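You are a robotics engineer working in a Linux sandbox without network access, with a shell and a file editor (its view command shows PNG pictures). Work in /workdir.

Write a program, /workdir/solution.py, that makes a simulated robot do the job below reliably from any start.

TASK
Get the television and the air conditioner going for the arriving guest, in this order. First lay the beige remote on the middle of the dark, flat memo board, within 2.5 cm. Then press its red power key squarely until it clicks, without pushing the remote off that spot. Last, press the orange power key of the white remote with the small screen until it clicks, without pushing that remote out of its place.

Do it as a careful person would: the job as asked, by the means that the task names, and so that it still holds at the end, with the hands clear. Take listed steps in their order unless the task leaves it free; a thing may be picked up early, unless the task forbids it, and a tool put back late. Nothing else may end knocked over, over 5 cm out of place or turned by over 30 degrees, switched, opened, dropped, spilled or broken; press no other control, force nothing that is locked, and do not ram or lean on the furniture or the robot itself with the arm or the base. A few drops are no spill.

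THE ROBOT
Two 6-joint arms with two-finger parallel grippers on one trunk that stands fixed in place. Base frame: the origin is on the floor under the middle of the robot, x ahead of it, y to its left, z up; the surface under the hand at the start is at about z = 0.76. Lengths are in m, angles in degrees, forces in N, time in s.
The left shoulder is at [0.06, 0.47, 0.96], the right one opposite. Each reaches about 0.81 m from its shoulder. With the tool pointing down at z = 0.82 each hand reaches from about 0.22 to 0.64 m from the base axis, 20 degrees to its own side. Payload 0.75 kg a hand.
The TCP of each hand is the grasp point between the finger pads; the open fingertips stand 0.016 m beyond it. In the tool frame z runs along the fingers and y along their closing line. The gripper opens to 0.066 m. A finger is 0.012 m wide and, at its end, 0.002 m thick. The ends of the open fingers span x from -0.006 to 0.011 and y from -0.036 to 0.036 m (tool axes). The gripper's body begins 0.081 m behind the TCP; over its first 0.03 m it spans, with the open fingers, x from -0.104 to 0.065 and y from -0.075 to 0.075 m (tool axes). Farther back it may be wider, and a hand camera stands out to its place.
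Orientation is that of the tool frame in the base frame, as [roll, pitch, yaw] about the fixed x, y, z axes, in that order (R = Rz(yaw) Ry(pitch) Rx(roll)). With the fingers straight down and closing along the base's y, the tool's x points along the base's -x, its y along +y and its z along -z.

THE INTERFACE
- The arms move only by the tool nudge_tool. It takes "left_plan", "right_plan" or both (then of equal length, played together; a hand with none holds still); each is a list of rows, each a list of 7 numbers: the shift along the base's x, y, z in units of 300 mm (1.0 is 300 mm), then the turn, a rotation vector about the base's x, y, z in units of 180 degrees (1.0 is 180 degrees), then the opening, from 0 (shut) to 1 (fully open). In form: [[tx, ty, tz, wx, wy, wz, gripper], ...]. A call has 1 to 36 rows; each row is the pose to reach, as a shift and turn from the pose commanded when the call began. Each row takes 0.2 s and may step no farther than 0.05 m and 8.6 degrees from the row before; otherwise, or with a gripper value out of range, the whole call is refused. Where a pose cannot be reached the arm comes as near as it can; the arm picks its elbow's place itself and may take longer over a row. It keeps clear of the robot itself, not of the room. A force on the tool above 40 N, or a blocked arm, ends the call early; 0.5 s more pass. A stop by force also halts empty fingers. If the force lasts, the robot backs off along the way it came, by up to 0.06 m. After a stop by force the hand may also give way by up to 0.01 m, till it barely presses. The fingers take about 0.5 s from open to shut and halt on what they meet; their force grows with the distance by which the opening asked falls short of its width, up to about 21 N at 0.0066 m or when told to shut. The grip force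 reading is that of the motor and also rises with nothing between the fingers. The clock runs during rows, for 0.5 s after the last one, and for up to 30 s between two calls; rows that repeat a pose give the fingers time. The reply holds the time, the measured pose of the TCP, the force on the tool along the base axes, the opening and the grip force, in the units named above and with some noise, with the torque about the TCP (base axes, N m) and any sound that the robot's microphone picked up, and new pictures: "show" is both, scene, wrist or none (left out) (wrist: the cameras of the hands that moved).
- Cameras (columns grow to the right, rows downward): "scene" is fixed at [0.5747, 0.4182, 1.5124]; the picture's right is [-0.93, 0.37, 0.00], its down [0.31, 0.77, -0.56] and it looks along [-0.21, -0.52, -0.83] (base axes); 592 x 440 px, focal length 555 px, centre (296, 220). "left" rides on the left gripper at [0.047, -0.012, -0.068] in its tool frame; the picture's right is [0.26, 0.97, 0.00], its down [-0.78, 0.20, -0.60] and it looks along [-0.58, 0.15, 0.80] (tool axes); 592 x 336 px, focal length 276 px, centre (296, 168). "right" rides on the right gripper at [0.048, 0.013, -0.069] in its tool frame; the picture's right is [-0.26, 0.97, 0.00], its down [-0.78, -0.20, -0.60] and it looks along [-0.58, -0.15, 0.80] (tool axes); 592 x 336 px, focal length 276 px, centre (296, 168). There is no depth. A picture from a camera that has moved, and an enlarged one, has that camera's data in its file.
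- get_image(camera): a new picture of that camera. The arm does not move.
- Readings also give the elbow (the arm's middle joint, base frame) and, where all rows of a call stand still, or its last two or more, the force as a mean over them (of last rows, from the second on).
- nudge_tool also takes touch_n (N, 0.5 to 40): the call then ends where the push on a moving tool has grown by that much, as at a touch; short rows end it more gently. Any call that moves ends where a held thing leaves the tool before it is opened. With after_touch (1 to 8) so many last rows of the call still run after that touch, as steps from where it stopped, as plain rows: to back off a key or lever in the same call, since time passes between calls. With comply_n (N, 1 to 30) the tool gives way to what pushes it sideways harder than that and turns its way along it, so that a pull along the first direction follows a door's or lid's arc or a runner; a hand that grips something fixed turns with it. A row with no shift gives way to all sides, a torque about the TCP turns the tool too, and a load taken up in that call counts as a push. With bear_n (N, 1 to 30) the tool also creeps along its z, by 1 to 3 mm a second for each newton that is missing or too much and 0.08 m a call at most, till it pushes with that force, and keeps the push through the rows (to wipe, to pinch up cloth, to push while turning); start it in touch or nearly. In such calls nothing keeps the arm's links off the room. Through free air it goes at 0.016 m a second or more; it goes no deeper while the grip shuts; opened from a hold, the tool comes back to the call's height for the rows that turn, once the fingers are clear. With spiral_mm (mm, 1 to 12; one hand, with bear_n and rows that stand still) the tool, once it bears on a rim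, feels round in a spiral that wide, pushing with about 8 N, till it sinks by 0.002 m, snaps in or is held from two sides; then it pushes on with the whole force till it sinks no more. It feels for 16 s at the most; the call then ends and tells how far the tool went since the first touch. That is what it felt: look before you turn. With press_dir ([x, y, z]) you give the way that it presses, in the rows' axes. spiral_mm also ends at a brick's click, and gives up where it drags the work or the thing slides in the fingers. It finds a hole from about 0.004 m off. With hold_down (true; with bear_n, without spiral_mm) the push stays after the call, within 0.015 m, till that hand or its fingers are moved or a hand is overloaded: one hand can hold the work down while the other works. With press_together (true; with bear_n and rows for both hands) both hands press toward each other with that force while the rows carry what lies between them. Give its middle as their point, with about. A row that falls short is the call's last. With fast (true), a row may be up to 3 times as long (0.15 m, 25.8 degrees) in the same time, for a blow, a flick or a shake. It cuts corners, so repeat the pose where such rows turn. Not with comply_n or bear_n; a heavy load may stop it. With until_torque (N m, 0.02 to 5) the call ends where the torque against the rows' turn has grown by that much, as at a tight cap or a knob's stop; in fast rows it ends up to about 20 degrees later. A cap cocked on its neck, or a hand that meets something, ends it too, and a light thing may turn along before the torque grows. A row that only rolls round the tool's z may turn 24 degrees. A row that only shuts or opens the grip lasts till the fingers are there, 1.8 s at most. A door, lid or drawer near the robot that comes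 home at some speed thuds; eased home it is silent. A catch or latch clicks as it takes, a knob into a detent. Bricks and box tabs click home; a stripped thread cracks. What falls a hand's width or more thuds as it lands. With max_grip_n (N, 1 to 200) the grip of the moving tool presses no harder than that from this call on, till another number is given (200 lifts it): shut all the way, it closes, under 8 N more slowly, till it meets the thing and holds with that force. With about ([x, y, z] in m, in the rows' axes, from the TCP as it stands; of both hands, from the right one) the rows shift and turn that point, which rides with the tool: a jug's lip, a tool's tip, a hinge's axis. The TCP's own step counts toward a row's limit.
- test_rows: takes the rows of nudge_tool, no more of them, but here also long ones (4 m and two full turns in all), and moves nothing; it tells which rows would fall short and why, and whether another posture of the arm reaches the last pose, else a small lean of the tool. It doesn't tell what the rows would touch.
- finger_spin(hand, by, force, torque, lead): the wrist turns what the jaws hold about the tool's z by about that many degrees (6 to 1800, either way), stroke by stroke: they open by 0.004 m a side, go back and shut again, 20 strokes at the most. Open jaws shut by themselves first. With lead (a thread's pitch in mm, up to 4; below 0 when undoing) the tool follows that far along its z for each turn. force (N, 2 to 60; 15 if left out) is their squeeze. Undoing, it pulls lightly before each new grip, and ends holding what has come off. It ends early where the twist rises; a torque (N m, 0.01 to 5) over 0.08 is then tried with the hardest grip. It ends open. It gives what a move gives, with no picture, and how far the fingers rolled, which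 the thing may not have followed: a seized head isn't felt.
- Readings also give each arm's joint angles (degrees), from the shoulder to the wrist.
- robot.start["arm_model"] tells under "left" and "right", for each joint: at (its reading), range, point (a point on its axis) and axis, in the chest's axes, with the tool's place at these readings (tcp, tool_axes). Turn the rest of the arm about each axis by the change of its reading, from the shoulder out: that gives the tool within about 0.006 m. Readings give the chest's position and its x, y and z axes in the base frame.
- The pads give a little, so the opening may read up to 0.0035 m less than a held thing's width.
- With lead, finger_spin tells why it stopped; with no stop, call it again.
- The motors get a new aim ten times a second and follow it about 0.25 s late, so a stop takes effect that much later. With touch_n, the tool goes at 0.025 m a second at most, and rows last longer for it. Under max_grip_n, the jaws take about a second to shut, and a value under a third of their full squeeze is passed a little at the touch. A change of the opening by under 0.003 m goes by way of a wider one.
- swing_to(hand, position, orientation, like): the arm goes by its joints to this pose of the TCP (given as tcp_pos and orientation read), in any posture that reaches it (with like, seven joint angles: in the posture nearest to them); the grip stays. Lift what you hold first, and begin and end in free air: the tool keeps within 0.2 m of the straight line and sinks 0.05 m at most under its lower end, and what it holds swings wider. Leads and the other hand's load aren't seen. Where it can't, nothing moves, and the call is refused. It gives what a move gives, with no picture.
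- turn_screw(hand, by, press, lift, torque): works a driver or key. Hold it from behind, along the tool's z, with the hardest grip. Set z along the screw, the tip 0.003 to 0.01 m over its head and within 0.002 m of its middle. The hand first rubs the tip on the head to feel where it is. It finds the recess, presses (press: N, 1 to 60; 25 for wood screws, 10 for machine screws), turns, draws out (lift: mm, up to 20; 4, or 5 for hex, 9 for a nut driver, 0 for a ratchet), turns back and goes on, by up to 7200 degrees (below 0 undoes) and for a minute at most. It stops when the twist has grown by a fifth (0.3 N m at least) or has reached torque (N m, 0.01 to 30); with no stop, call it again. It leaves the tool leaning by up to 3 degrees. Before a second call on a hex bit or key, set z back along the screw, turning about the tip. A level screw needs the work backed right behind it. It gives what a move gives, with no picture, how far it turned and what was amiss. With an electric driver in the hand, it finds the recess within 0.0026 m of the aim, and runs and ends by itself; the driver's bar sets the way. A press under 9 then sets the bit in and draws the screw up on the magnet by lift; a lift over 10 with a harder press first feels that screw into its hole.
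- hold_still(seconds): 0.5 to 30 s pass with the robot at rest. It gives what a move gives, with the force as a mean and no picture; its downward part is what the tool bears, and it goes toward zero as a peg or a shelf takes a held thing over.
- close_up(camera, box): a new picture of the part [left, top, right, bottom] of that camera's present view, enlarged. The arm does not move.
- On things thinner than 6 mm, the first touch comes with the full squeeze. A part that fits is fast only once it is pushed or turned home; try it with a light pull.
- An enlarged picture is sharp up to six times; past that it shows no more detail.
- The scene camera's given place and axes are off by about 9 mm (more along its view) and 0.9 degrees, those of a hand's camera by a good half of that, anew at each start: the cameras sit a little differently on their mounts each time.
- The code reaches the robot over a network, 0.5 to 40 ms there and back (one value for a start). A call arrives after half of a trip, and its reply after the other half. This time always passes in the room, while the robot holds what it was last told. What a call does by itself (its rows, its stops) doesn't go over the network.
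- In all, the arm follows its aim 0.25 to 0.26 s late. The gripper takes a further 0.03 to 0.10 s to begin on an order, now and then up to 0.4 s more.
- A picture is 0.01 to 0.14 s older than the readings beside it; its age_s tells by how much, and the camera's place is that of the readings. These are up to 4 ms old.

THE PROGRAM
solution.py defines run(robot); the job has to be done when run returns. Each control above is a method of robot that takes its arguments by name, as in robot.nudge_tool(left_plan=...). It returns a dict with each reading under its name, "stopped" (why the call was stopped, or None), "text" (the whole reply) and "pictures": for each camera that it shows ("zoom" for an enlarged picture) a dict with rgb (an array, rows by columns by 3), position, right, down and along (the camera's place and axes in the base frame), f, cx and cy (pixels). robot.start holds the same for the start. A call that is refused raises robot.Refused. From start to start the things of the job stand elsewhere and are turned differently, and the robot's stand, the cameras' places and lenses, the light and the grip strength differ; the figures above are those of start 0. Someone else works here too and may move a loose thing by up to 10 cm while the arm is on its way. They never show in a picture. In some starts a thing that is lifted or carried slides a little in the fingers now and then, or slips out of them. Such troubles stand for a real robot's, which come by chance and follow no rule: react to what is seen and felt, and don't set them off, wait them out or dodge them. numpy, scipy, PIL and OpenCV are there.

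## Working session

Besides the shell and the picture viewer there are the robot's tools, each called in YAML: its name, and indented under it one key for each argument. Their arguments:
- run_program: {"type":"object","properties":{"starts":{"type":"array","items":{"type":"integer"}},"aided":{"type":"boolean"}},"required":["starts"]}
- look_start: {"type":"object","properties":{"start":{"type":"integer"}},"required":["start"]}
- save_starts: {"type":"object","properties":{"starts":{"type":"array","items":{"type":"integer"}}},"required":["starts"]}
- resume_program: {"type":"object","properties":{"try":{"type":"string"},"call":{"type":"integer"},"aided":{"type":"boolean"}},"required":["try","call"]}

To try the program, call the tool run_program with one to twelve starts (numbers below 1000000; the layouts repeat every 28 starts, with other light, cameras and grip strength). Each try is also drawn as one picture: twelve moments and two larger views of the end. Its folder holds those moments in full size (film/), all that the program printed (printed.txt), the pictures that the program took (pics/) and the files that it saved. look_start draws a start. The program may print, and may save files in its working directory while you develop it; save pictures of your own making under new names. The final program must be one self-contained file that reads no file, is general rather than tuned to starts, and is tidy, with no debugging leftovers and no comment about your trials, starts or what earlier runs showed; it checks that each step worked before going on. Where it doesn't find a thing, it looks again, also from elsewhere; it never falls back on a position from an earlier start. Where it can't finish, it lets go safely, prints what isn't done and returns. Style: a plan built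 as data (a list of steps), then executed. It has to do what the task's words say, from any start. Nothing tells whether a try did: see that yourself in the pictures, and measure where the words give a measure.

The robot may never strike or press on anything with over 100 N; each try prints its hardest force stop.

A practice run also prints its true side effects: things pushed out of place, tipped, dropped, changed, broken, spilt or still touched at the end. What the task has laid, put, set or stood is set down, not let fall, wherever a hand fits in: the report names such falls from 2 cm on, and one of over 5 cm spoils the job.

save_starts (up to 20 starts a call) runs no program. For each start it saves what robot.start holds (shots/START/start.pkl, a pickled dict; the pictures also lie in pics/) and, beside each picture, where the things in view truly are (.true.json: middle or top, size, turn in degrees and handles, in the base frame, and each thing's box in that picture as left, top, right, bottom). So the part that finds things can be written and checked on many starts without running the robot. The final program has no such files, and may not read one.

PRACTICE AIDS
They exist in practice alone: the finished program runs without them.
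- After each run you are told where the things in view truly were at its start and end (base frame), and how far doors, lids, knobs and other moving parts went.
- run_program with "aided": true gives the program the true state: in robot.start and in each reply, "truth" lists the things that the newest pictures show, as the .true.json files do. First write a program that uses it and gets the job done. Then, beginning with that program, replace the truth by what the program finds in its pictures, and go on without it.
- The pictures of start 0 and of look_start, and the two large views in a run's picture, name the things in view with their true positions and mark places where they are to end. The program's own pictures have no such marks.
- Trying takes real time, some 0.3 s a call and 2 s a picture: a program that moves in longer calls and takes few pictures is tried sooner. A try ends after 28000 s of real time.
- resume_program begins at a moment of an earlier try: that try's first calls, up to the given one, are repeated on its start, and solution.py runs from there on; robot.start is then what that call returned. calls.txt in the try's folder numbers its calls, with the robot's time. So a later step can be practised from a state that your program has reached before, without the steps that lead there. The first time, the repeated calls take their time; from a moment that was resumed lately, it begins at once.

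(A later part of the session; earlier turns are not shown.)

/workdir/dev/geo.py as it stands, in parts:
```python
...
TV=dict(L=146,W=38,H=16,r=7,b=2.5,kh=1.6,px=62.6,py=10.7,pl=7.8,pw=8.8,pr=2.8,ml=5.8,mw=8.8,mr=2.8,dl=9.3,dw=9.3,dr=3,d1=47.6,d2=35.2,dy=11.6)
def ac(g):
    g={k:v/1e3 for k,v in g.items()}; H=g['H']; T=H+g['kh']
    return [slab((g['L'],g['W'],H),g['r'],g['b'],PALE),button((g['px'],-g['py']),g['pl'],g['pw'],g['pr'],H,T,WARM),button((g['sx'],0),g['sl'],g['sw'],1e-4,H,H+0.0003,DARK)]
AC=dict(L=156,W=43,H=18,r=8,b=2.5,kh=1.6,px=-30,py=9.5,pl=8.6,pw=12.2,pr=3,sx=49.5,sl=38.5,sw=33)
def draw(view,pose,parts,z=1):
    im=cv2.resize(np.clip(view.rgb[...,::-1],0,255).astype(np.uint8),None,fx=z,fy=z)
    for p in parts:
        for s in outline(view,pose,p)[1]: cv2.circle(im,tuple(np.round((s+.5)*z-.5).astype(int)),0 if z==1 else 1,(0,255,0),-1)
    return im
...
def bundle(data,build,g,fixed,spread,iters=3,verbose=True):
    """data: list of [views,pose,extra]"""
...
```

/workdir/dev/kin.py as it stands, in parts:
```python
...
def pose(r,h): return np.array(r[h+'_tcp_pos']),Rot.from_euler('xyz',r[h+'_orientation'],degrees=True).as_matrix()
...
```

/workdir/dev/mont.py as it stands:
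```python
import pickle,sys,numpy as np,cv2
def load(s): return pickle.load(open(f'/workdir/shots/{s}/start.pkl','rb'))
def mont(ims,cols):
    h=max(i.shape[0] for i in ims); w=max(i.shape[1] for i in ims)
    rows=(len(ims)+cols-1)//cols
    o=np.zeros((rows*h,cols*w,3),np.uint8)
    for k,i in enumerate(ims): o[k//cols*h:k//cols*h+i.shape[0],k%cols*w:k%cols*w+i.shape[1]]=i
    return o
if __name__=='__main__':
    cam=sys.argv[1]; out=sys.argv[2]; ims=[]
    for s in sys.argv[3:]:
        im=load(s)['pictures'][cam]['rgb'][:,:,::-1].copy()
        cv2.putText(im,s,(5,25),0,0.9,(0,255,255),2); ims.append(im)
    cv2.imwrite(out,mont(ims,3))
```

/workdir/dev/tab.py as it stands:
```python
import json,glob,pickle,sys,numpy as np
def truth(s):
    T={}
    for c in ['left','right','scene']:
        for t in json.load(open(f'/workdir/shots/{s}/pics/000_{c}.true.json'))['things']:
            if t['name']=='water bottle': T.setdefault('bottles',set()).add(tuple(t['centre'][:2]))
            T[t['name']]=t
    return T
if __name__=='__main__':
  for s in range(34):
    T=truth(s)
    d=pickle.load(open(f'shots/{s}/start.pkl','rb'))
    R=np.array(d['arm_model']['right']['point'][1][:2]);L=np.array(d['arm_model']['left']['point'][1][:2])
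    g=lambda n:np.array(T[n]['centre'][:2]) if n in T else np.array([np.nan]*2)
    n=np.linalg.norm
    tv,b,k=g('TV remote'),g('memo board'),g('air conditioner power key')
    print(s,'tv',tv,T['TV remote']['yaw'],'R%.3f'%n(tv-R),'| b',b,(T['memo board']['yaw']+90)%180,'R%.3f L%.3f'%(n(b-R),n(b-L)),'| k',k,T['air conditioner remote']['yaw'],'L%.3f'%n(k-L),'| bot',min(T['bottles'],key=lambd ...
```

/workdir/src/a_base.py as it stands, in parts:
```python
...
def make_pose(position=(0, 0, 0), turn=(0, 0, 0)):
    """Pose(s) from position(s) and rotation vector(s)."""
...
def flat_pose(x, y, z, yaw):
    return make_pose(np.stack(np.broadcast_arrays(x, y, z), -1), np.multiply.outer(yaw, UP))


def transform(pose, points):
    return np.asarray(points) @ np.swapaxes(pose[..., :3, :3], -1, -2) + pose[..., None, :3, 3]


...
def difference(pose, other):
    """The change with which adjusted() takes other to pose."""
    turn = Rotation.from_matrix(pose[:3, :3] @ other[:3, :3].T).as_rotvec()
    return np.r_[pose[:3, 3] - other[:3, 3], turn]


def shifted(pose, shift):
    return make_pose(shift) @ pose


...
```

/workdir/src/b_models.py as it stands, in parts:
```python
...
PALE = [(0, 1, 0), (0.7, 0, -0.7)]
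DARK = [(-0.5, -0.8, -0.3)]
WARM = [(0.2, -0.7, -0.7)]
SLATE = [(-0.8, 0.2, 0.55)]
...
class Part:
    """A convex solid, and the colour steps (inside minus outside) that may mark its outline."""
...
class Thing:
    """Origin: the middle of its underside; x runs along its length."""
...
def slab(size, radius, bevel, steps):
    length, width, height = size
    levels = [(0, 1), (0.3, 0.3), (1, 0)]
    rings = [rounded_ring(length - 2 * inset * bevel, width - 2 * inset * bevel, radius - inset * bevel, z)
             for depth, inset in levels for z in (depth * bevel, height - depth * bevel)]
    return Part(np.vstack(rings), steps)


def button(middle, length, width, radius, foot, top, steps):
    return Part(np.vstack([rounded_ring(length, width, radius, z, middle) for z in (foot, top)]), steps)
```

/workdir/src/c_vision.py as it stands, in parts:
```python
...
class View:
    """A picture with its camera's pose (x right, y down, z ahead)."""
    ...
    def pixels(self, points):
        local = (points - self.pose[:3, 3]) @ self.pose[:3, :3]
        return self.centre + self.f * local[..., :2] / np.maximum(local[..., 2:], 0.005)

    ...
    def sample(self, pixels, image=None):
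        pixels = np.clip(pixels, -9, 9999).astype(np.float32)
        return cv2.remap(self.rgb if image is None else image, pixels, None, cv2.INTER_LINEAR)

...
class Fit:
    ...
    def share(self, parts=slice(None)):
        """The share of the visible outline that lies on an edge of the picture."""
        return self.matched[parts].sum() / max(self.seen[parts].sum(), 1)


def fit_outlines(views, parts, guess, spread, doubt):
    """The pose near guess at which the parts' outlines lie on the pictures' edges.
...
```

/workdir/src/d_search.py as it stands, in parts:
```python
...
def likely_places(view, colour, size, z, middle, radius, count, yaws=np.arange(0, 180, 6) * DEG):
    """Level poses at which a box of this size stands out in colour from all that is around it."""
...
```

View /workdir/dev/m1.png

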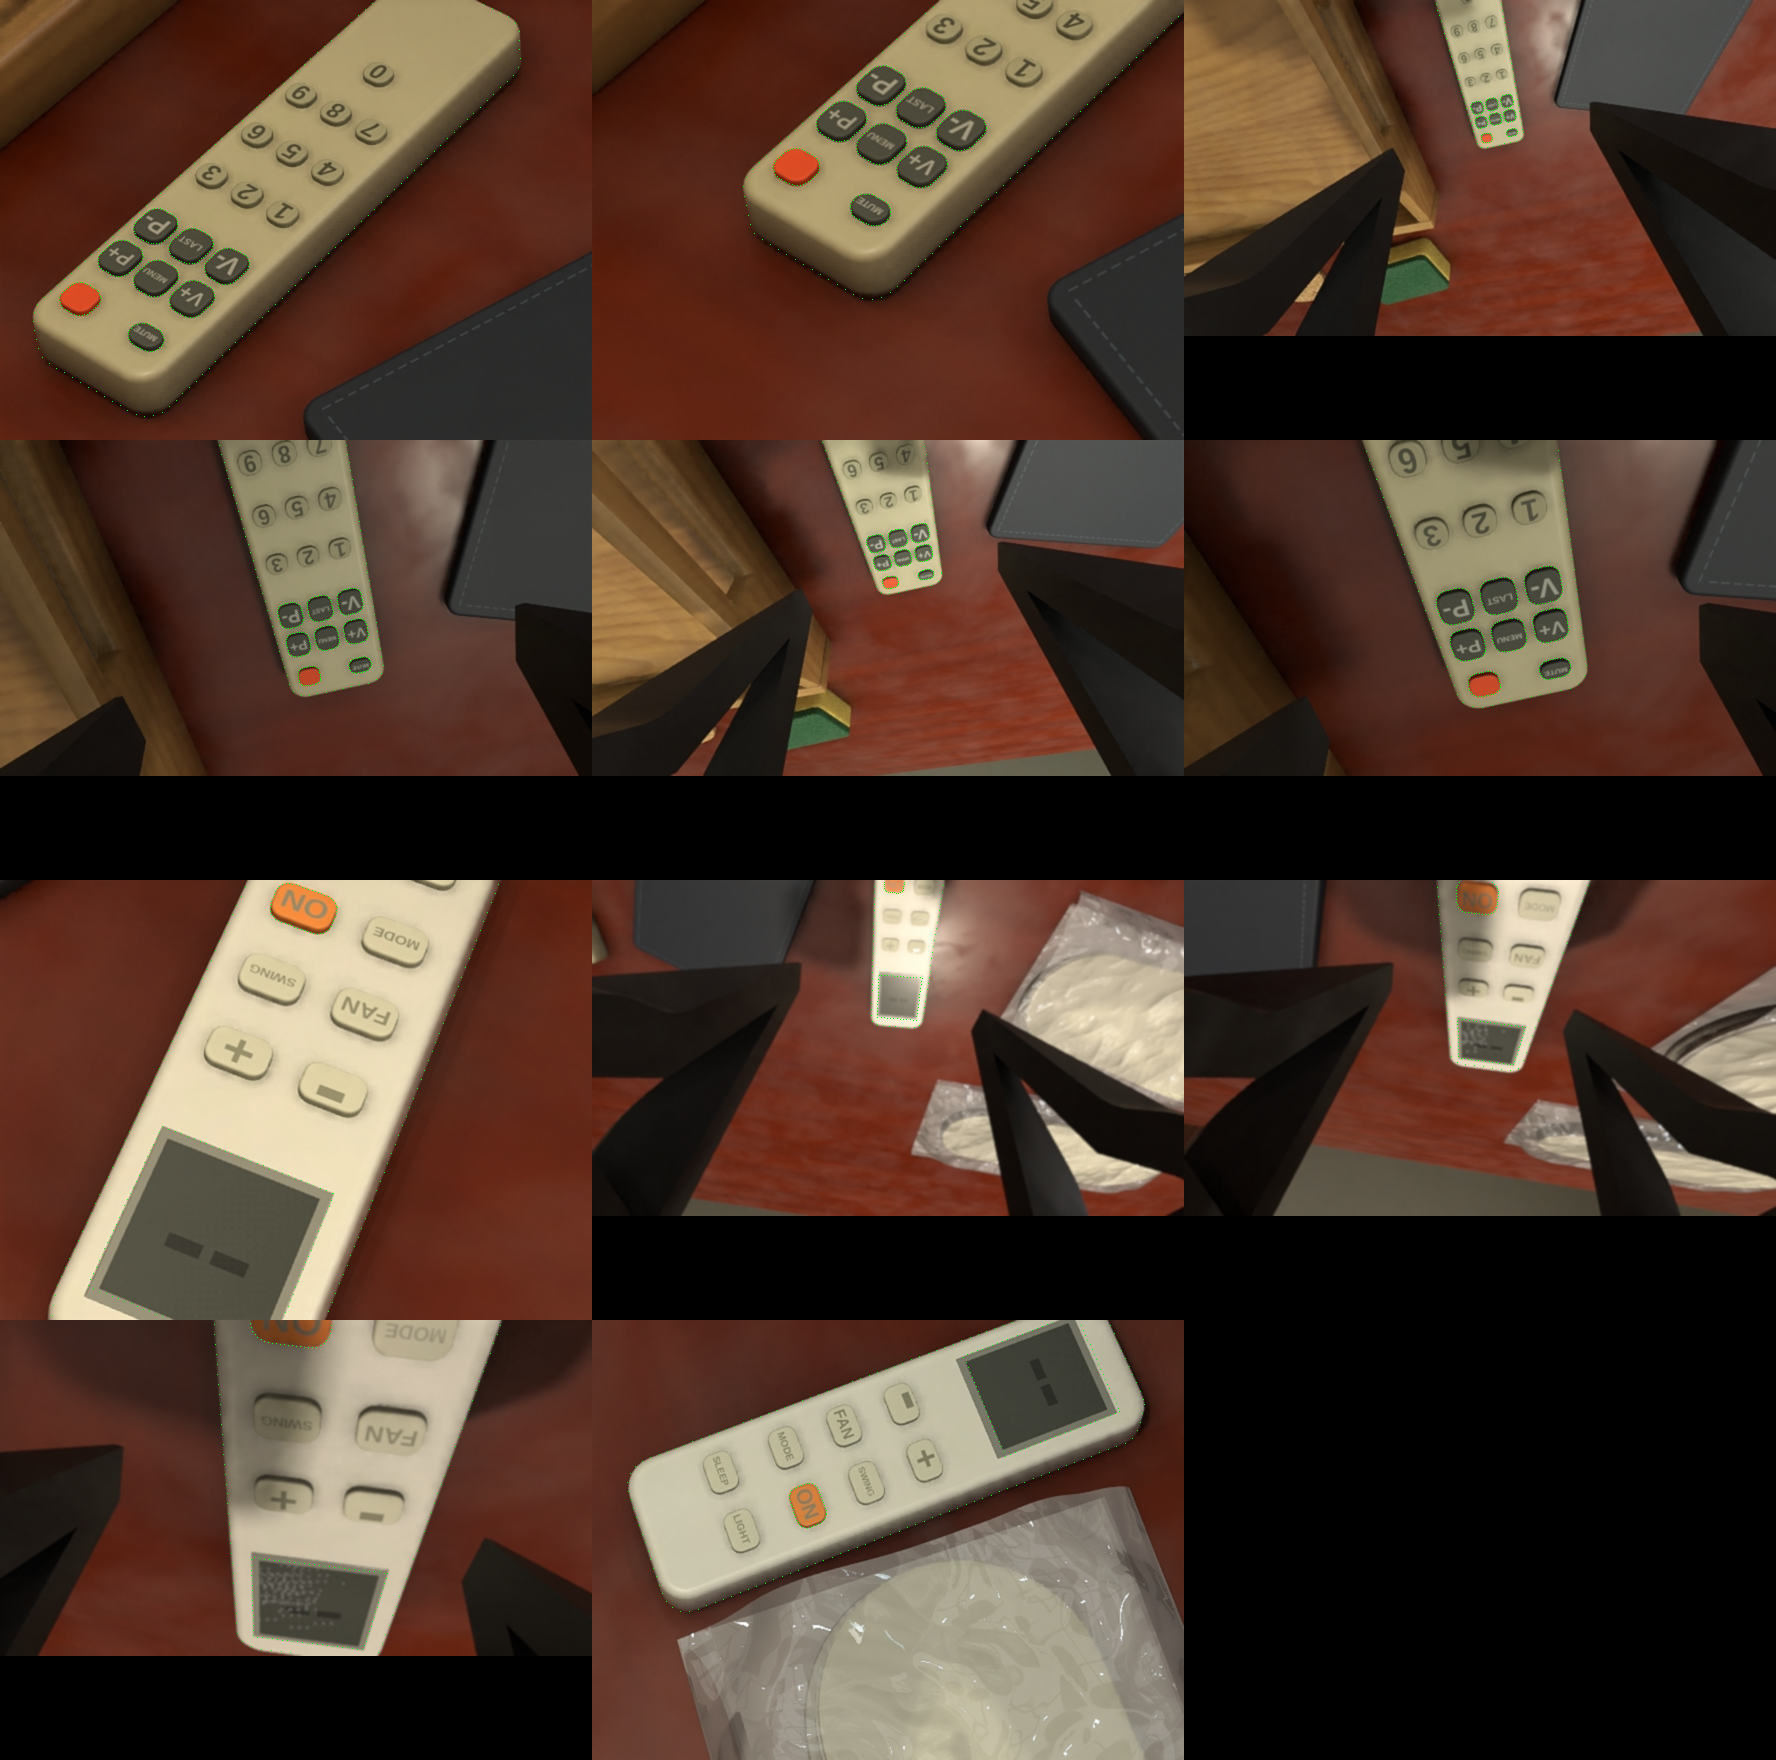

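```bash
cd /workdir; python3 - <<'E'
s=open('dev/geo.py').read()
s=s.replace("button((g['sx'],0),g['sl'],g['sw'],1e-4,H,H+0.0003,DARK)]","button((g['sx'],0),g['sl'],g['sw'],1e-4,H,H+0.0002,DARK),button((g['ix'],0),g['il'],g['iw'],1e-4,H,H+0.0004,DARK)]+[button((x,y),g['ql'],g['qw'],g['pr'],H,T,[(-.3,-.3,-.9)]) for x in (-.051,-.030,-.011,.008) for y in (-g['py'],g['py']) if (x,y)!=(-.030,-g['py'])]")
s=s.replace("sw=33)","sw=33,ix=49.5,il=34.5,iw=29,ql=8.6,qw=12.2)")
open('dev/geo.py','w').write(s)
E
cat > dev/g5.py <<'E'
from geo import *
SP=[.02,.02,.015,.06,.06,.1]
def mk(d):
    v=View.__new__(View); v.__dict__=d; return v
D={k:[[[mk(v)],p,()] for v,p in x] for k,x in pickle.load(open('dev/D.pkl','rb')).items()}
g=bundle(D['tv'],tv,{**TV,'px':63,'d1':48,'d2':35.6,'dy':11.5,'py':10.8},['px','d1','dy','py','H'],SP,6)
for d in D['tv']: print(difference(d[1],make_pose())[2:]*[1e3,57,57,57],end=' ')
g=bundle(D['ac'],ac,AC,['px','py','H'],SP,6)
for d in D['ac']: print(difference(d[1],make_pose())[2:]*[1e3,57,57,57],end=' ')
E
python3 dev/g5.py
```

```text
0.99/0.20 0.99/0.23 1.00/0.08 0.99/0.11 1.00/0.10 0.99/0.16 0.99/0.16 0.99/0.28 0.95/0.18 0.94/0.18 0.95/0.20 0.99/0.13 1.00/0.17 0.97/0.24 0.99/0.20 0.99/0.29 0.99/0.17 1.00/0.14 
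{'L': 148.2, 'W': 39.78, 'H': 16, 'r': 6.04, 'b': 3.03, 'kh': 1.19, 'px': 63, 'py': 10.8, 'pl': 8.08, 'pw': 9.18, 'pr': 3.01, 'ml': 6.07, 'mw': 9.19, 'mr': 3.03, 'dl': 9.56, 'dw': 9.08, 'dr': 3.06, 'd1': 48, 'd2': 35.46, 'dy': 11.5}
[771.44  -1.25   0.82  -0.05] [770.64  -1.17   0.77  -0.06] [764.07  -0.66  -0.08  -0.95] [765.03  -0.86   0.14  -0.96] [765.51  -0.45   0.06  -0.72] [765.64  -0.6    0.12  -0.72] [766.15  -0.3    0.11  -0.58] [766.35  -0.42   0.08  -0.58] [764.15   0.07  -0.86  -0.29] [761.16   2.61  -2.33   1.56] [763.64   0.13  -1.02  -0.3 ] [757.4   -1.26   0.64   0.3 ] [751.19  -3.2   -0.57   2.97] [751.7   -3.36  -0.54   2.96] [751.36  -3.27  -0.4    3.28] [751.3   -3.22  -0.32   3.32] [757.59  -1.36   0.62   0.3 ] [754.86  -1.64   0.85   0.18] 1.00/0.09 1.00/0.09 0.86/0.22 0.95/0.24 0.98/0.27 0.99/0.16 
{'L': 157.79, 'W': 44.54, 'H': 18, 'r': 8.45, 'b': 1.86, 'kh': 0.99, 'px': -30, 'py': 9.5, 'pl': 9.22, 'pw': 12.59, 'pr': 3.18, 'sx': 49.11, 'sl': 39.47, 'sw': 33.74, 'ix': 49.09, 'il': 34.71, 'iw': 29.83, 'ql': 9.43, 'qw': 12.75}
[770.09  -0.93   0.38   8.28] [770.17  -0.92   0.37   8.27] [754.45   3.4    0.42  11.42] [754.38   1.94   0.43  10.79] [754.32   1.74   0.61  10.78] [752.39   0.67   2.64 178.27] 
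```

```bash
cd /workdir; cat >> src/b_models.py <<'E'

def tv_remote():
    size, foot, top = (0.148, 0.0398, 0.0165), 0.0165, 0.0177
    parts = [slab(size, 0.006, 0.003, PALE),
             button((0.063, -0.0108), 0.0081, 0.0092, 0.003, foot, top, WARM),
             button((0.063, 0.0108), 0.0061, 0.0092, 0.003, foot, top, DARK)]
    parts += [button((x, y), 0.0096, 0.0091, 0.003, foot, top, DARK)
              for x in (0.048, 0.0355) for y in (-0.0115, 0, 0.0115)]
    return Thing("beige remote", size, parts, key=(0.063, -0.0108, top))


def ac_remote():
    size, foot, top = (0.1578, 0.0446, 0.0185), 0.0185, 0.0197
    parts = [slab(size, 0.0083, 0.0022, PALE),
             button((-0.030, -0.0095), 0.0092, 0.0126, 0.0032, foot, top, WARM),
             button((0.0491, 0), 0.0395, 0.0337, 0.0001, foot, foot + 0.0002, DARK),
             button((0.0491, 0), 0.0347, 0.0298, 0.0001, foot, foot + 0.0004, DARK)]
    parts += [button((x, y), 0.0094, 0.0127, 0.0032, foot, top, DARK)
              for x in (-0.051, -0.030, -0.011, 0.008) for y in (-0.0095, 0.0095) if x != -0.030 or y > 0]
    return Thing("white remote", size, parts, key=(-0.030, -0.0095, top))

E
cat > dev/g6.py <<'E'
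from geo import *
from tab import truth
from mont import load
def board(g): return [slab((g['L']/1e3,g['W']/1e3,g['H']/1e3),g['r']/1e3,g['b']/1e3,SLATE)]
BG=dict(L=172,W=110,H=8,r=6,b=1.5)
def tray(g):
    g={k:v/1e3 for k,v in g.items()}
    return [Part(np.array([[sx*g['L']/2,sy*y,z] for sx in (1,-1) for sy in (1,-1) for y,z in ((g['W']/2,0),(g['W']/2,g['h']),(g['m'],g['H']))]),[(0,1,0)])]
TG=dict(L=420,W=280,h=46,H=62,m=65)
tvm,acm=tv_remote(),ac_remote()
DB=[];DT=[];cols={}
for s in range(34):
    T=truth(s); v=View(load(s)['pictures']['scene'])
    t=T['memo board']; p0=flat_pose(*t['centre'][:2],0.76,(t['yaw']+90)*DEG)
    P=likely_places(v,slateness,(.172,.11,.008),0.76,p0[:3,3],0.06,1)[0]
    f=fit_outlines([v],board(BG),P,[.02,.02,.01,.01,.01,.1],0.008); off=f.pose[:3,3]-p0[:3,3]
    nl=T['night light']['centre']; pt=flat_pose(nl[0]+.145,nl[1]-.475,0.76,np.pi/2)
    ft=fit_outlines([v],tray(TG),shifted(pt,off),[.02,.02,.002,.005,.005,.02],0.012)
    print(s,'%.2f %.2f'%(f.share(),ft.share()),ft.seen,off*1e3,(ft.pose[:3,3]-pt[:3,3]-off)*1e3,end=' | ')
    DB.append([[v],f.pose,()]); DT.append([[v],ft.pose,()])
    def col(pose,pts): return np.median(v.sample(v.pixels(transform(shifted(pose,off),np.array(pts)))[None])[0],0)
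    t=T['TV remote']; a=T['air conditioner remote']
    c=[col(flat_pose(*t['centre'][:2],.76,0),[[x,y,.016] for x in (-.06,-.05,.025) for y in (-.005,0,.01)]),col(flat_pose(*a['centre'][:2],.76,(a['yaw']+90)*DEG),[[x,0,.018] for x in (-.06,-.04,.02)]),col(p0,[[0,0,.008]]),col(pt,[[x,y,.008] for x in (.05,.1,.14) for y in (-.08,0,.08)]),col(flat_pose(*t['centre'][:2],.76,0),[[x,.04,0] for x in (-.05,0,.05)])]
    print(' '.join('%d,%d,%d'%tuple(x) for x in c))
bundle(DB,board,BG,['H','b','L'],[.02,.02,.01,.01,.01,.1],3,False)
g=bundle(DT,tray,TG,['H','L'],[.02,.02,.002,.005,.005,.02],4,False)
cv2.imwrite('dev/m1.png',mont([draw(DT[i][0][0],DT[i][1],tray(g)) for i in (4,23,24)],3))
E
python3 dev/g6.py
```

```text
0 1.00 0.91 [81] [ -9.53 -26.53  -2.97] [ 2.72 -5.04  1.66] | 197,186,143 251,253,231 60,63,64 146,108,62 106,55,41
1 1.00 0.84 [56] [-13.4    0.04  -5.83] [-1.24 -0.94 -2.82] | 195,178,139 247,232,206 63,64,64 140,99,56 106,51,38
2 1.00 0.83 [94] [-4.49 -3.03 -6.13] [-1.42 -4.94 -1.81] | 203,182,137 253,241,221 55,55,56 156,110,62 105,43,28
3 1.00 0.92 [66] [-12.42   3.18  -8.35] [-4.3  -1.22 -2.51] | 171,156,117 247,236,209 47,48,49 141,100,57 91,41,29
4 1.00 0.86 [98] [-6.59 22.47 -5.51] [-5.84 -4.84 -5.34] | 222,209,168 254,254,254 57,60,65 167,125,77 125,55,37
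5 1.00 0.86 [74] [-11.54  -8.62   2.41] [-7.23 -0.73  0.74] | 172,171,137 224,231,214 46,52,57 134,103,64 94,48,38
6 1.00 0.80 [79] [-0.89 -2.66  9.88] [-5.18 -5.41  0.52] | 249,225,166 254,254,254 69,69,68 199,144,80 134,58,38
7 1.00 0.89 [92] [ -7.7  -20.92 -10.89] [-3.67 -6.84  0.42] | 192,179,139 242,237,216 46,49,52 151,110,66 103,49,36
8 1.00 0.93 [61] [ 11.77 -15.75  32.06] [-7.7  -2.13 -1.85] | 189,177,133 241,235,208 60,61,60 144,103,59 102,47,33
9 1.00 0.81 [54] [ -2.07 -13.08  10.88] [-8.53 -1.17  0.62] | 217,194,147 254,254,236 63,61,62 161,115,67 103,45,31
10 1.00 0.76 [55] [-20.58  -2.96  -2.45] [ 1.09 -3.31 -1.95] | 162,143,108 207,194,174 45,44,43 116,79,42 80,36,25
11 1.00 0.93 [43] [ 2.35  4.   -0.01] [-1.75 -0.89 -3.13] | 166,151,114 232,222,194 48,48,49 128,90,50 89,44,33
12 1.00 0.83 [52] [-1.16  1.74 -1.01] [ 0.65 -1.49 -1.94] | 143,130,97 226,217,191 48,48,49 119,84,46 80,34,23
13 1.00 0.95 [80] [ 5.68 -4.15  5.68] [-5.68 -5.48 -2.08] | 208,194,151 241,244,233 54,57,60 162,119,71 115,53,39
14 1.00 0.91 [69] [ 8.59 -3.52  2.75] [-1.52 -2.32 -3.56] | 199,190,152 254,254,247 49,52,57 147,110,64 109,48,35
15 1.00 0.94 [99] [-11.18   1.16   7.97] [-2.37 -5.32 -1.74] | 191,170,130 251,243,225 62,61,62 168,119,68 106,46,33
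16 1.00 0.94 [97] [-14.2    1.84   3.14] [-3.85 -3.21 -2.67] | 220,206,159 254,254,253 53,56,59 172,126,74 116,52,38
17 1.00 0.96 [91] [ 2.71  3.52 -4.81] [-1.17 -4.42 -3.35] | 198,180,137 254,247,229 52,52,54 153,108,61 108,47,32
18 1.00 0.88 [74] [-14.15 -14.28  -4.63] [-3.15 -6.88  0.34] | 186,168,129 242,233,210 50,51,52 146,102,59 96,45,32
19 1.00 0.84 [50] [-2.37  6.31  3.76] [ 0.19 -0.94 -0.23] | 193,177,135 254,252,227 75,75,74 156,115,66 103,44,33
20 1.00 0.90 [87] [-10.62  -6.44 -17.26] [-2.03 -4.84 -4.85] | 190,179,138 240,243,224 50,52,54 145,107,62 101,51,39
21 1.00 0.86 [43] [ 9.45  1.48 -8.95] [-1.87 -0.77  0.04] | 183,169,130 232,225,202 51,52,54 146,104,61 95,41,27
22 1.00 0.90 [86] [  7.23  -2.93 -14.33] [ 1.43 -4.69 -4.14] | 228,204,157 254,254,240 60,59,62 170,118,67 124,55,40
23 1.00 0.88 [50] [-18.15   3.05  -1.33] [ 5.45 -0.8  -0.06] | 160,150,116 209,203,181 57,59,59 123,88,52 90,46,38
24 1.00 0.96 [46] [ 10.49   3.91 -18.96] [-4.44 -0.68 -1.54] | 191,177,141 244,236,213 54,55,57 133,96,57 120,77,64
25 1.00 0.75 [63] [ 5.66  8.01 -3.  ] [-0.57 -1.38 -0.06] | 202,177,132 254,241,215 53,52,52 167,114,65 111,47,31
26 1.00 0.94 [86] [ 0.67 -0.54  7.56] [-0.5  -6.31 -2.47] | 211,200,157 240,239,215 55,58,62 162,120,71 115,52,35
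27 1.00 0.71 [48] [ 13.88 -14.75   4.81] [-0.28  0.48 -0.2 ] | 166,153,116 247,242,220 63,64,66 143,104,61 88,35,24
28 1.00 0.68 [75] [11.22 12.31 17.73] [ 2.28 -3.35 -2.17] | 178,165,127 232,227,202 57,59,60 136,96,56 92,44,32
29 1.00 0.86 [58] [-10.04   1.23  13.99] [ 3.24 -3.03 -1.02] | 187,183,145 239,238,215 56,60,65 136,102,63 101,49,37
30 1.00 0.88 [75] [-5.62 -9.61  0.08] [-3.97 -4.49 -0.13] | 183,176,142 246,252,241 49,53,58 135,102,61 95,43,33
31 1.00 0.82 [67] [  4.05 -10.38 -14.7 ] [ 6.11 -1.07 -2.84] | 147,137,103 217,214,189 37,38,40 122,87,50 79,36,26
32 1.00 0.90 [68] [ -1.89 -10.59  -3.13] [-4.15 -2.38 -2.11] | 192,178,136 252,245,218 49,51,53 149,107,61 109,48,33
33 1.00 0.87 [95] [-13.04   0.91  -1.25] [-1.74 -3.19 -3.83] | 205,190,148 253,249,227 54,56,59 158,114,66 109,53,39

{'L': 172, 'W': 109.82, 'H': 8, 'r': 6.97, 'b': 1.5}

{'L': 420, 'W': 280.76, 'h': 44.02, 'H': 62, 'm': 65.0}
```

```bash
cd /workdir; ls -la . src dev runs; cat src/a_base.py src/b_models.py
```

```text
.:
total 36
drwxr-xr-x  8 agent agent 4096 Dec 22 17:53 .
drwxr-xr-x 22 root  root  4096 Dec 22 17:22 ..
drwxr-xr-x  3 agent agent 4096 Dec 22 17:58 dev
drwxr-xr-x  2 agent agent 4096 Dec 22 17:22 pics
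drwxr-xr-x  5 agent agent 4096 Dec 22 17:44 runs
drwxr-xr-x 36 agent agent 4096 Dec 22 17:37 shots
-rw-r--r--  1 agent agent 1504 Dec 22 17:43 solution.py
drwxr-xr-x  2 agent agent 4096 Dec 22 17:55 src
drwxr-xr-x  3 agent agent 4096 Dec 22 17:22 start0

dev:
total 70796
drwxr-xr-x 3 agent agent     4096 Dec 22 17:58 .
drwxr-xr-x 8 agent agent     4096 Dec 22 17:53 ..
-rw-r--r-- 1 agent agent 68475490 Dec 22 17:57 D.pkl
drwxr-xr-x 2 agent agent     4096 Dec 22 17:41 __pycache__
-rw-r--r-- 1 agent agent     1948 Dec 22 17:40 ex.py
-rw-r--r-- 1 agent agent      653 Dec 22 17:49 fr.py
-rw-r--r-- 1 agent agent      861 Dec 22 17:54 g1.py
-rw-r--r-- 1 agent agent      806 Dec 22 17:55 g2.py
-rw-r--r-- 1 agent agent     2200 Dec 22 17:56 g3.py
-rw-r--r-- 1 agent agent      566 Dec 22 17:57 g4.py
-rw-r--r-- 1 agent agent      510 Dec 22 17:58 g5.py
-rw-r--r-- 1 agent agent     1941 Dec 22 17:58 g6.py
-rw-r--r-- 1 agent agent     3761 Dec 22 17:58 geo.py
-rw-r--r-- 1 agent agent     1282 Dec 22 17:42 grip.py
-rw-r--r-- 1 agent agent     1302 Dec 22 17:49 kin.py
-rw-r--r-- 1 agent agent   990905 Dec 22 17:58 m1.png
-rw-r--r-- 1 agent agent  2947024 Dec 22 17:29 m2.png
-rw-r--r-- 1 agent agent      123 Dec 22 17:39 mm.py
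-rw-r--r-- 1 agent agent      641 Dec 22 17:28 mont.py
-rw-r--r-- 1 agent agent      787 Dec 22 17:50 rect.py
-rw-r--r-- 1 agent agent     1054 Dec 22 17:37 tab.py
-rw-r--r-- 1 agent agent     1078 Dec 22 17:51 tip.py

runs:
total 20
drwxr-xr-x 5 agent agent 4096 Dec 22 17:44 .
drwxr-xr-x 8 agent agent 4096 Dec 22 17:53 ..
drwxr-xr-x 4 agent agent 4096 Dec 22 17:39 003_start0
drwxr-xr-x 4 agent agent 4096 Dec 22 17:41 004_start3
drwxr-xr-x 4 agent agent 4096 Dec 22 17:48 005_start6

src:
total 28
drwxr-xr-x 2 agent agent 4096 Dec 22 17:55 .
drwxr-xr-x 8 agent agent 4096 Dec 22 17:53 ..
-rw-r--r-- 1 agent agent 2495 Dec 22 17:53 a_base.py
-rw-r--r-- 1 agent agent 2723 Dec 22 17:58 b_models.py
-rw-r--r-- 1 agent agent 7029 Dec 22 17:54 c_vision.py
-rw-r--r-- 1 agent agent 2665 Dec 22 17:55 d_search.py
"""Lay the beige remote on the memo board, press its power key, then press the white remote's.

The scene camera finds the things and the obstacles. The hand cameras, calibrated on their own
fingertips, guide every grasp, set-down and key press. Lengths are in m, angles in rad.
"""
from dataclasses import dataclass, field

import cv2
import numpy as np
from scipy.spatial.transform import Rotation

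DEG = np.pi / 180
DESK_Z = 0.76
UP = np.array([0.0, 0.0, 1.0])


class Setback(Exception):
    """A step did not work out; it may be tried again after a fresh look."""


class GiveUp(Exception):
    """The job cannot be finished safely."""


# ---------------------------------------------------------------- poses (4 x 4 matrices)

def make_pose(position=(0, 0, 0), turn=(0, 0, 0)):
    """Pose(s) from position(s) and rotation vector(s)."""
    position, turn = np.broadcast_arrays(np.asarray(position, float), np.asarray(turn, float))
    pose = np.zeros(position.shape[:-1] + (4, 4))
    matrices = Rotation.from_rotvec(turn.reshape(-1, 3).copy()).as_matrix()
    pose[..., :3, :3] = matrices.reshape(position.shape + (3,))
    pose[..., :3, 3] = position
    pose[..., 3, 3] = 1
    return pose


def turn_about(axis, angle):
    return make_pose(turn=np.multiply.outer(angle, np.eye(3)["xyz".index(axis)]))


def flat_pose(x, y, z, yaw):
    return make_pose(np.stack(np.broadcast_arrays(x, y, z), -1), np.multiply.outer(yaw, UP))


def transform(pose, points):
    return np.asarray(points) @ np.swapaxes(pose[..., :3, :3], -1, -2) + pose[..., None, :3, 3]


def point_of(pose, point):
    return pose[..., :3, :3] @ np.asarray(point, float) + pose[..., :3, 3]


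def adjusted(pose, change):
    """The pose shifted by change[:3] and turned about its own origin by change[3:], in base axes."""
    result = make_pose(turn=change[3:]) @ pose
    result[:3, 3] = pose[:3, 3] + change[:3]
    return result


def difference(pose, other):
    """The change with which adjusted() takes other to pose."""
    turn = Rotation.from_matrix(pose[:3, :3] @ other[:3, :3].T).as_rotvec()
    return np.r_[pose[:3, 3] - other[:3, 3], turn]


def shifted(pose, shift):
    return make_pose(shift) @ pose


def yaw_of(pose):
    return np.arctan2(pose[..., 1, 0], pose[..., 0, 0])


def wrapped(angle):
    return (angle + np.pi) % (2 * np.pi) - np.pi


def gap_between(pose, other):
    """Level distance between the origins."""
    return np.linalg.norm(pose[..., :2, 3] - other[..., :2, 3], axis=-1)


# ---------------------------------------------------------------- what the things look like

PALE = [(0, 1, 0), (0.7, 0, -0.7)]
DARK = [(-0.5, -0.8, -0.3)]
WARM = [(0.2, -0.7, -0.7)]
SLATE = [(-0.8, 0.2, 0.55)]
BLACK = [(-1, 0, 0)]


@dataclass
class Part:
    """A convex solid, and the colour steps (inside minus outside) that may mark its outline."""
    points: np.ndarray
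    steps: list
    cut_z: float = -1.0  # below this the solid is only a cut through something larger


@dataclass
class Thing:
    """Origin: the middle of its underside; x runs along its length."""
    name: str
    size: tuple
    parts: list
    key: tuple = None
    dark_patch: tuple = None


def rounded_ring(length, width, radius, z, middle=(0, 0)):
    angle = np.concatenate([np.linspace(k, k + 1, 5) for k in range(4)]) * np.pi / 2
    sx, sy = np.repeat([1, -1, -1, 1], 5), np.repeat([1, 1, -1, -1], 5)
    return np.c_[middle[0] + sx * (length / 2 - radius) + radius * np.cos(angle),
                 middle[1] + sy * (width / 2 - radius) + radius * np.sin(angle), np.full(20, z)]


def slab(size, radius, bevel, steps):
    length, width, height = size
    levels = [(0, 1), (0.3, 0.3), (1, 0)]
    rings = [rounded_ring(length - 2 * inset * bevel, width - 2 * inset * bevel, radius - inset * bevel, z)
             for depth, inset in levels for z in (depth * bevel, height - depth * bevel)]
    return Part(np.vstack(rings), steps)


def button(middle, length, width, radius, foot, top, steps):
    return Part(np.vstack([rounded_ring(length, width, radius, z, middle) for z in (foot, top)]), steps)


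def tv_remote():
    size, foot, top = (0.148, 0.0398, 0.0165), 0.0165, 0.0177
    parts = [slab(size, 0.006, 0.003, PALE),
             button((0.063, -0.0108), 0.0081, 0.0092, 0.003, foot, top, WARM),
             button((0.063, 0.0108), 0.0061, 0.0092, 0.003, foot, top, DARK)]
    parts += [button((x, y), 0.0096, 0.0091, 0.003, foot, top, DARK)
              for x in (0.048, 0.0355) for y in (-0.0115, 0, 0.0115)]
    return Thing("beige remote", size, parts, key=(0.063, -0.0108, top))


def ac_remote():
    size, foot, top = (0.1578, 0.0446, 0.0185), 0.0185, 0.0197
    parts = [slab(size, 0.0083, 0.0022, PALE),
             button((-0.030, -0.0095), 0.0092, 0.0126, 0.0032, foot, top, WARM),
             button((0.0491, 0), 0.0395, 0.0337, 0.0001, foot, foot + 0.0002, DARK),
             button((0.0491, 0), 0.0347, 0.0298, 0.0001, foot, foot + 0.0004, DARK)]
    parts += [button((x, y), 0.0094, 0.0127, 0.0032, foot, top, DARK)
              for x in (-0.051, -0.030, -0.011, 0.008) for y in (-0.0095, 0.0095) if x != -0.030 or y > 0]
    return Thing("white remote", size, parts, key=(-0.030, -0.0095, top))
```

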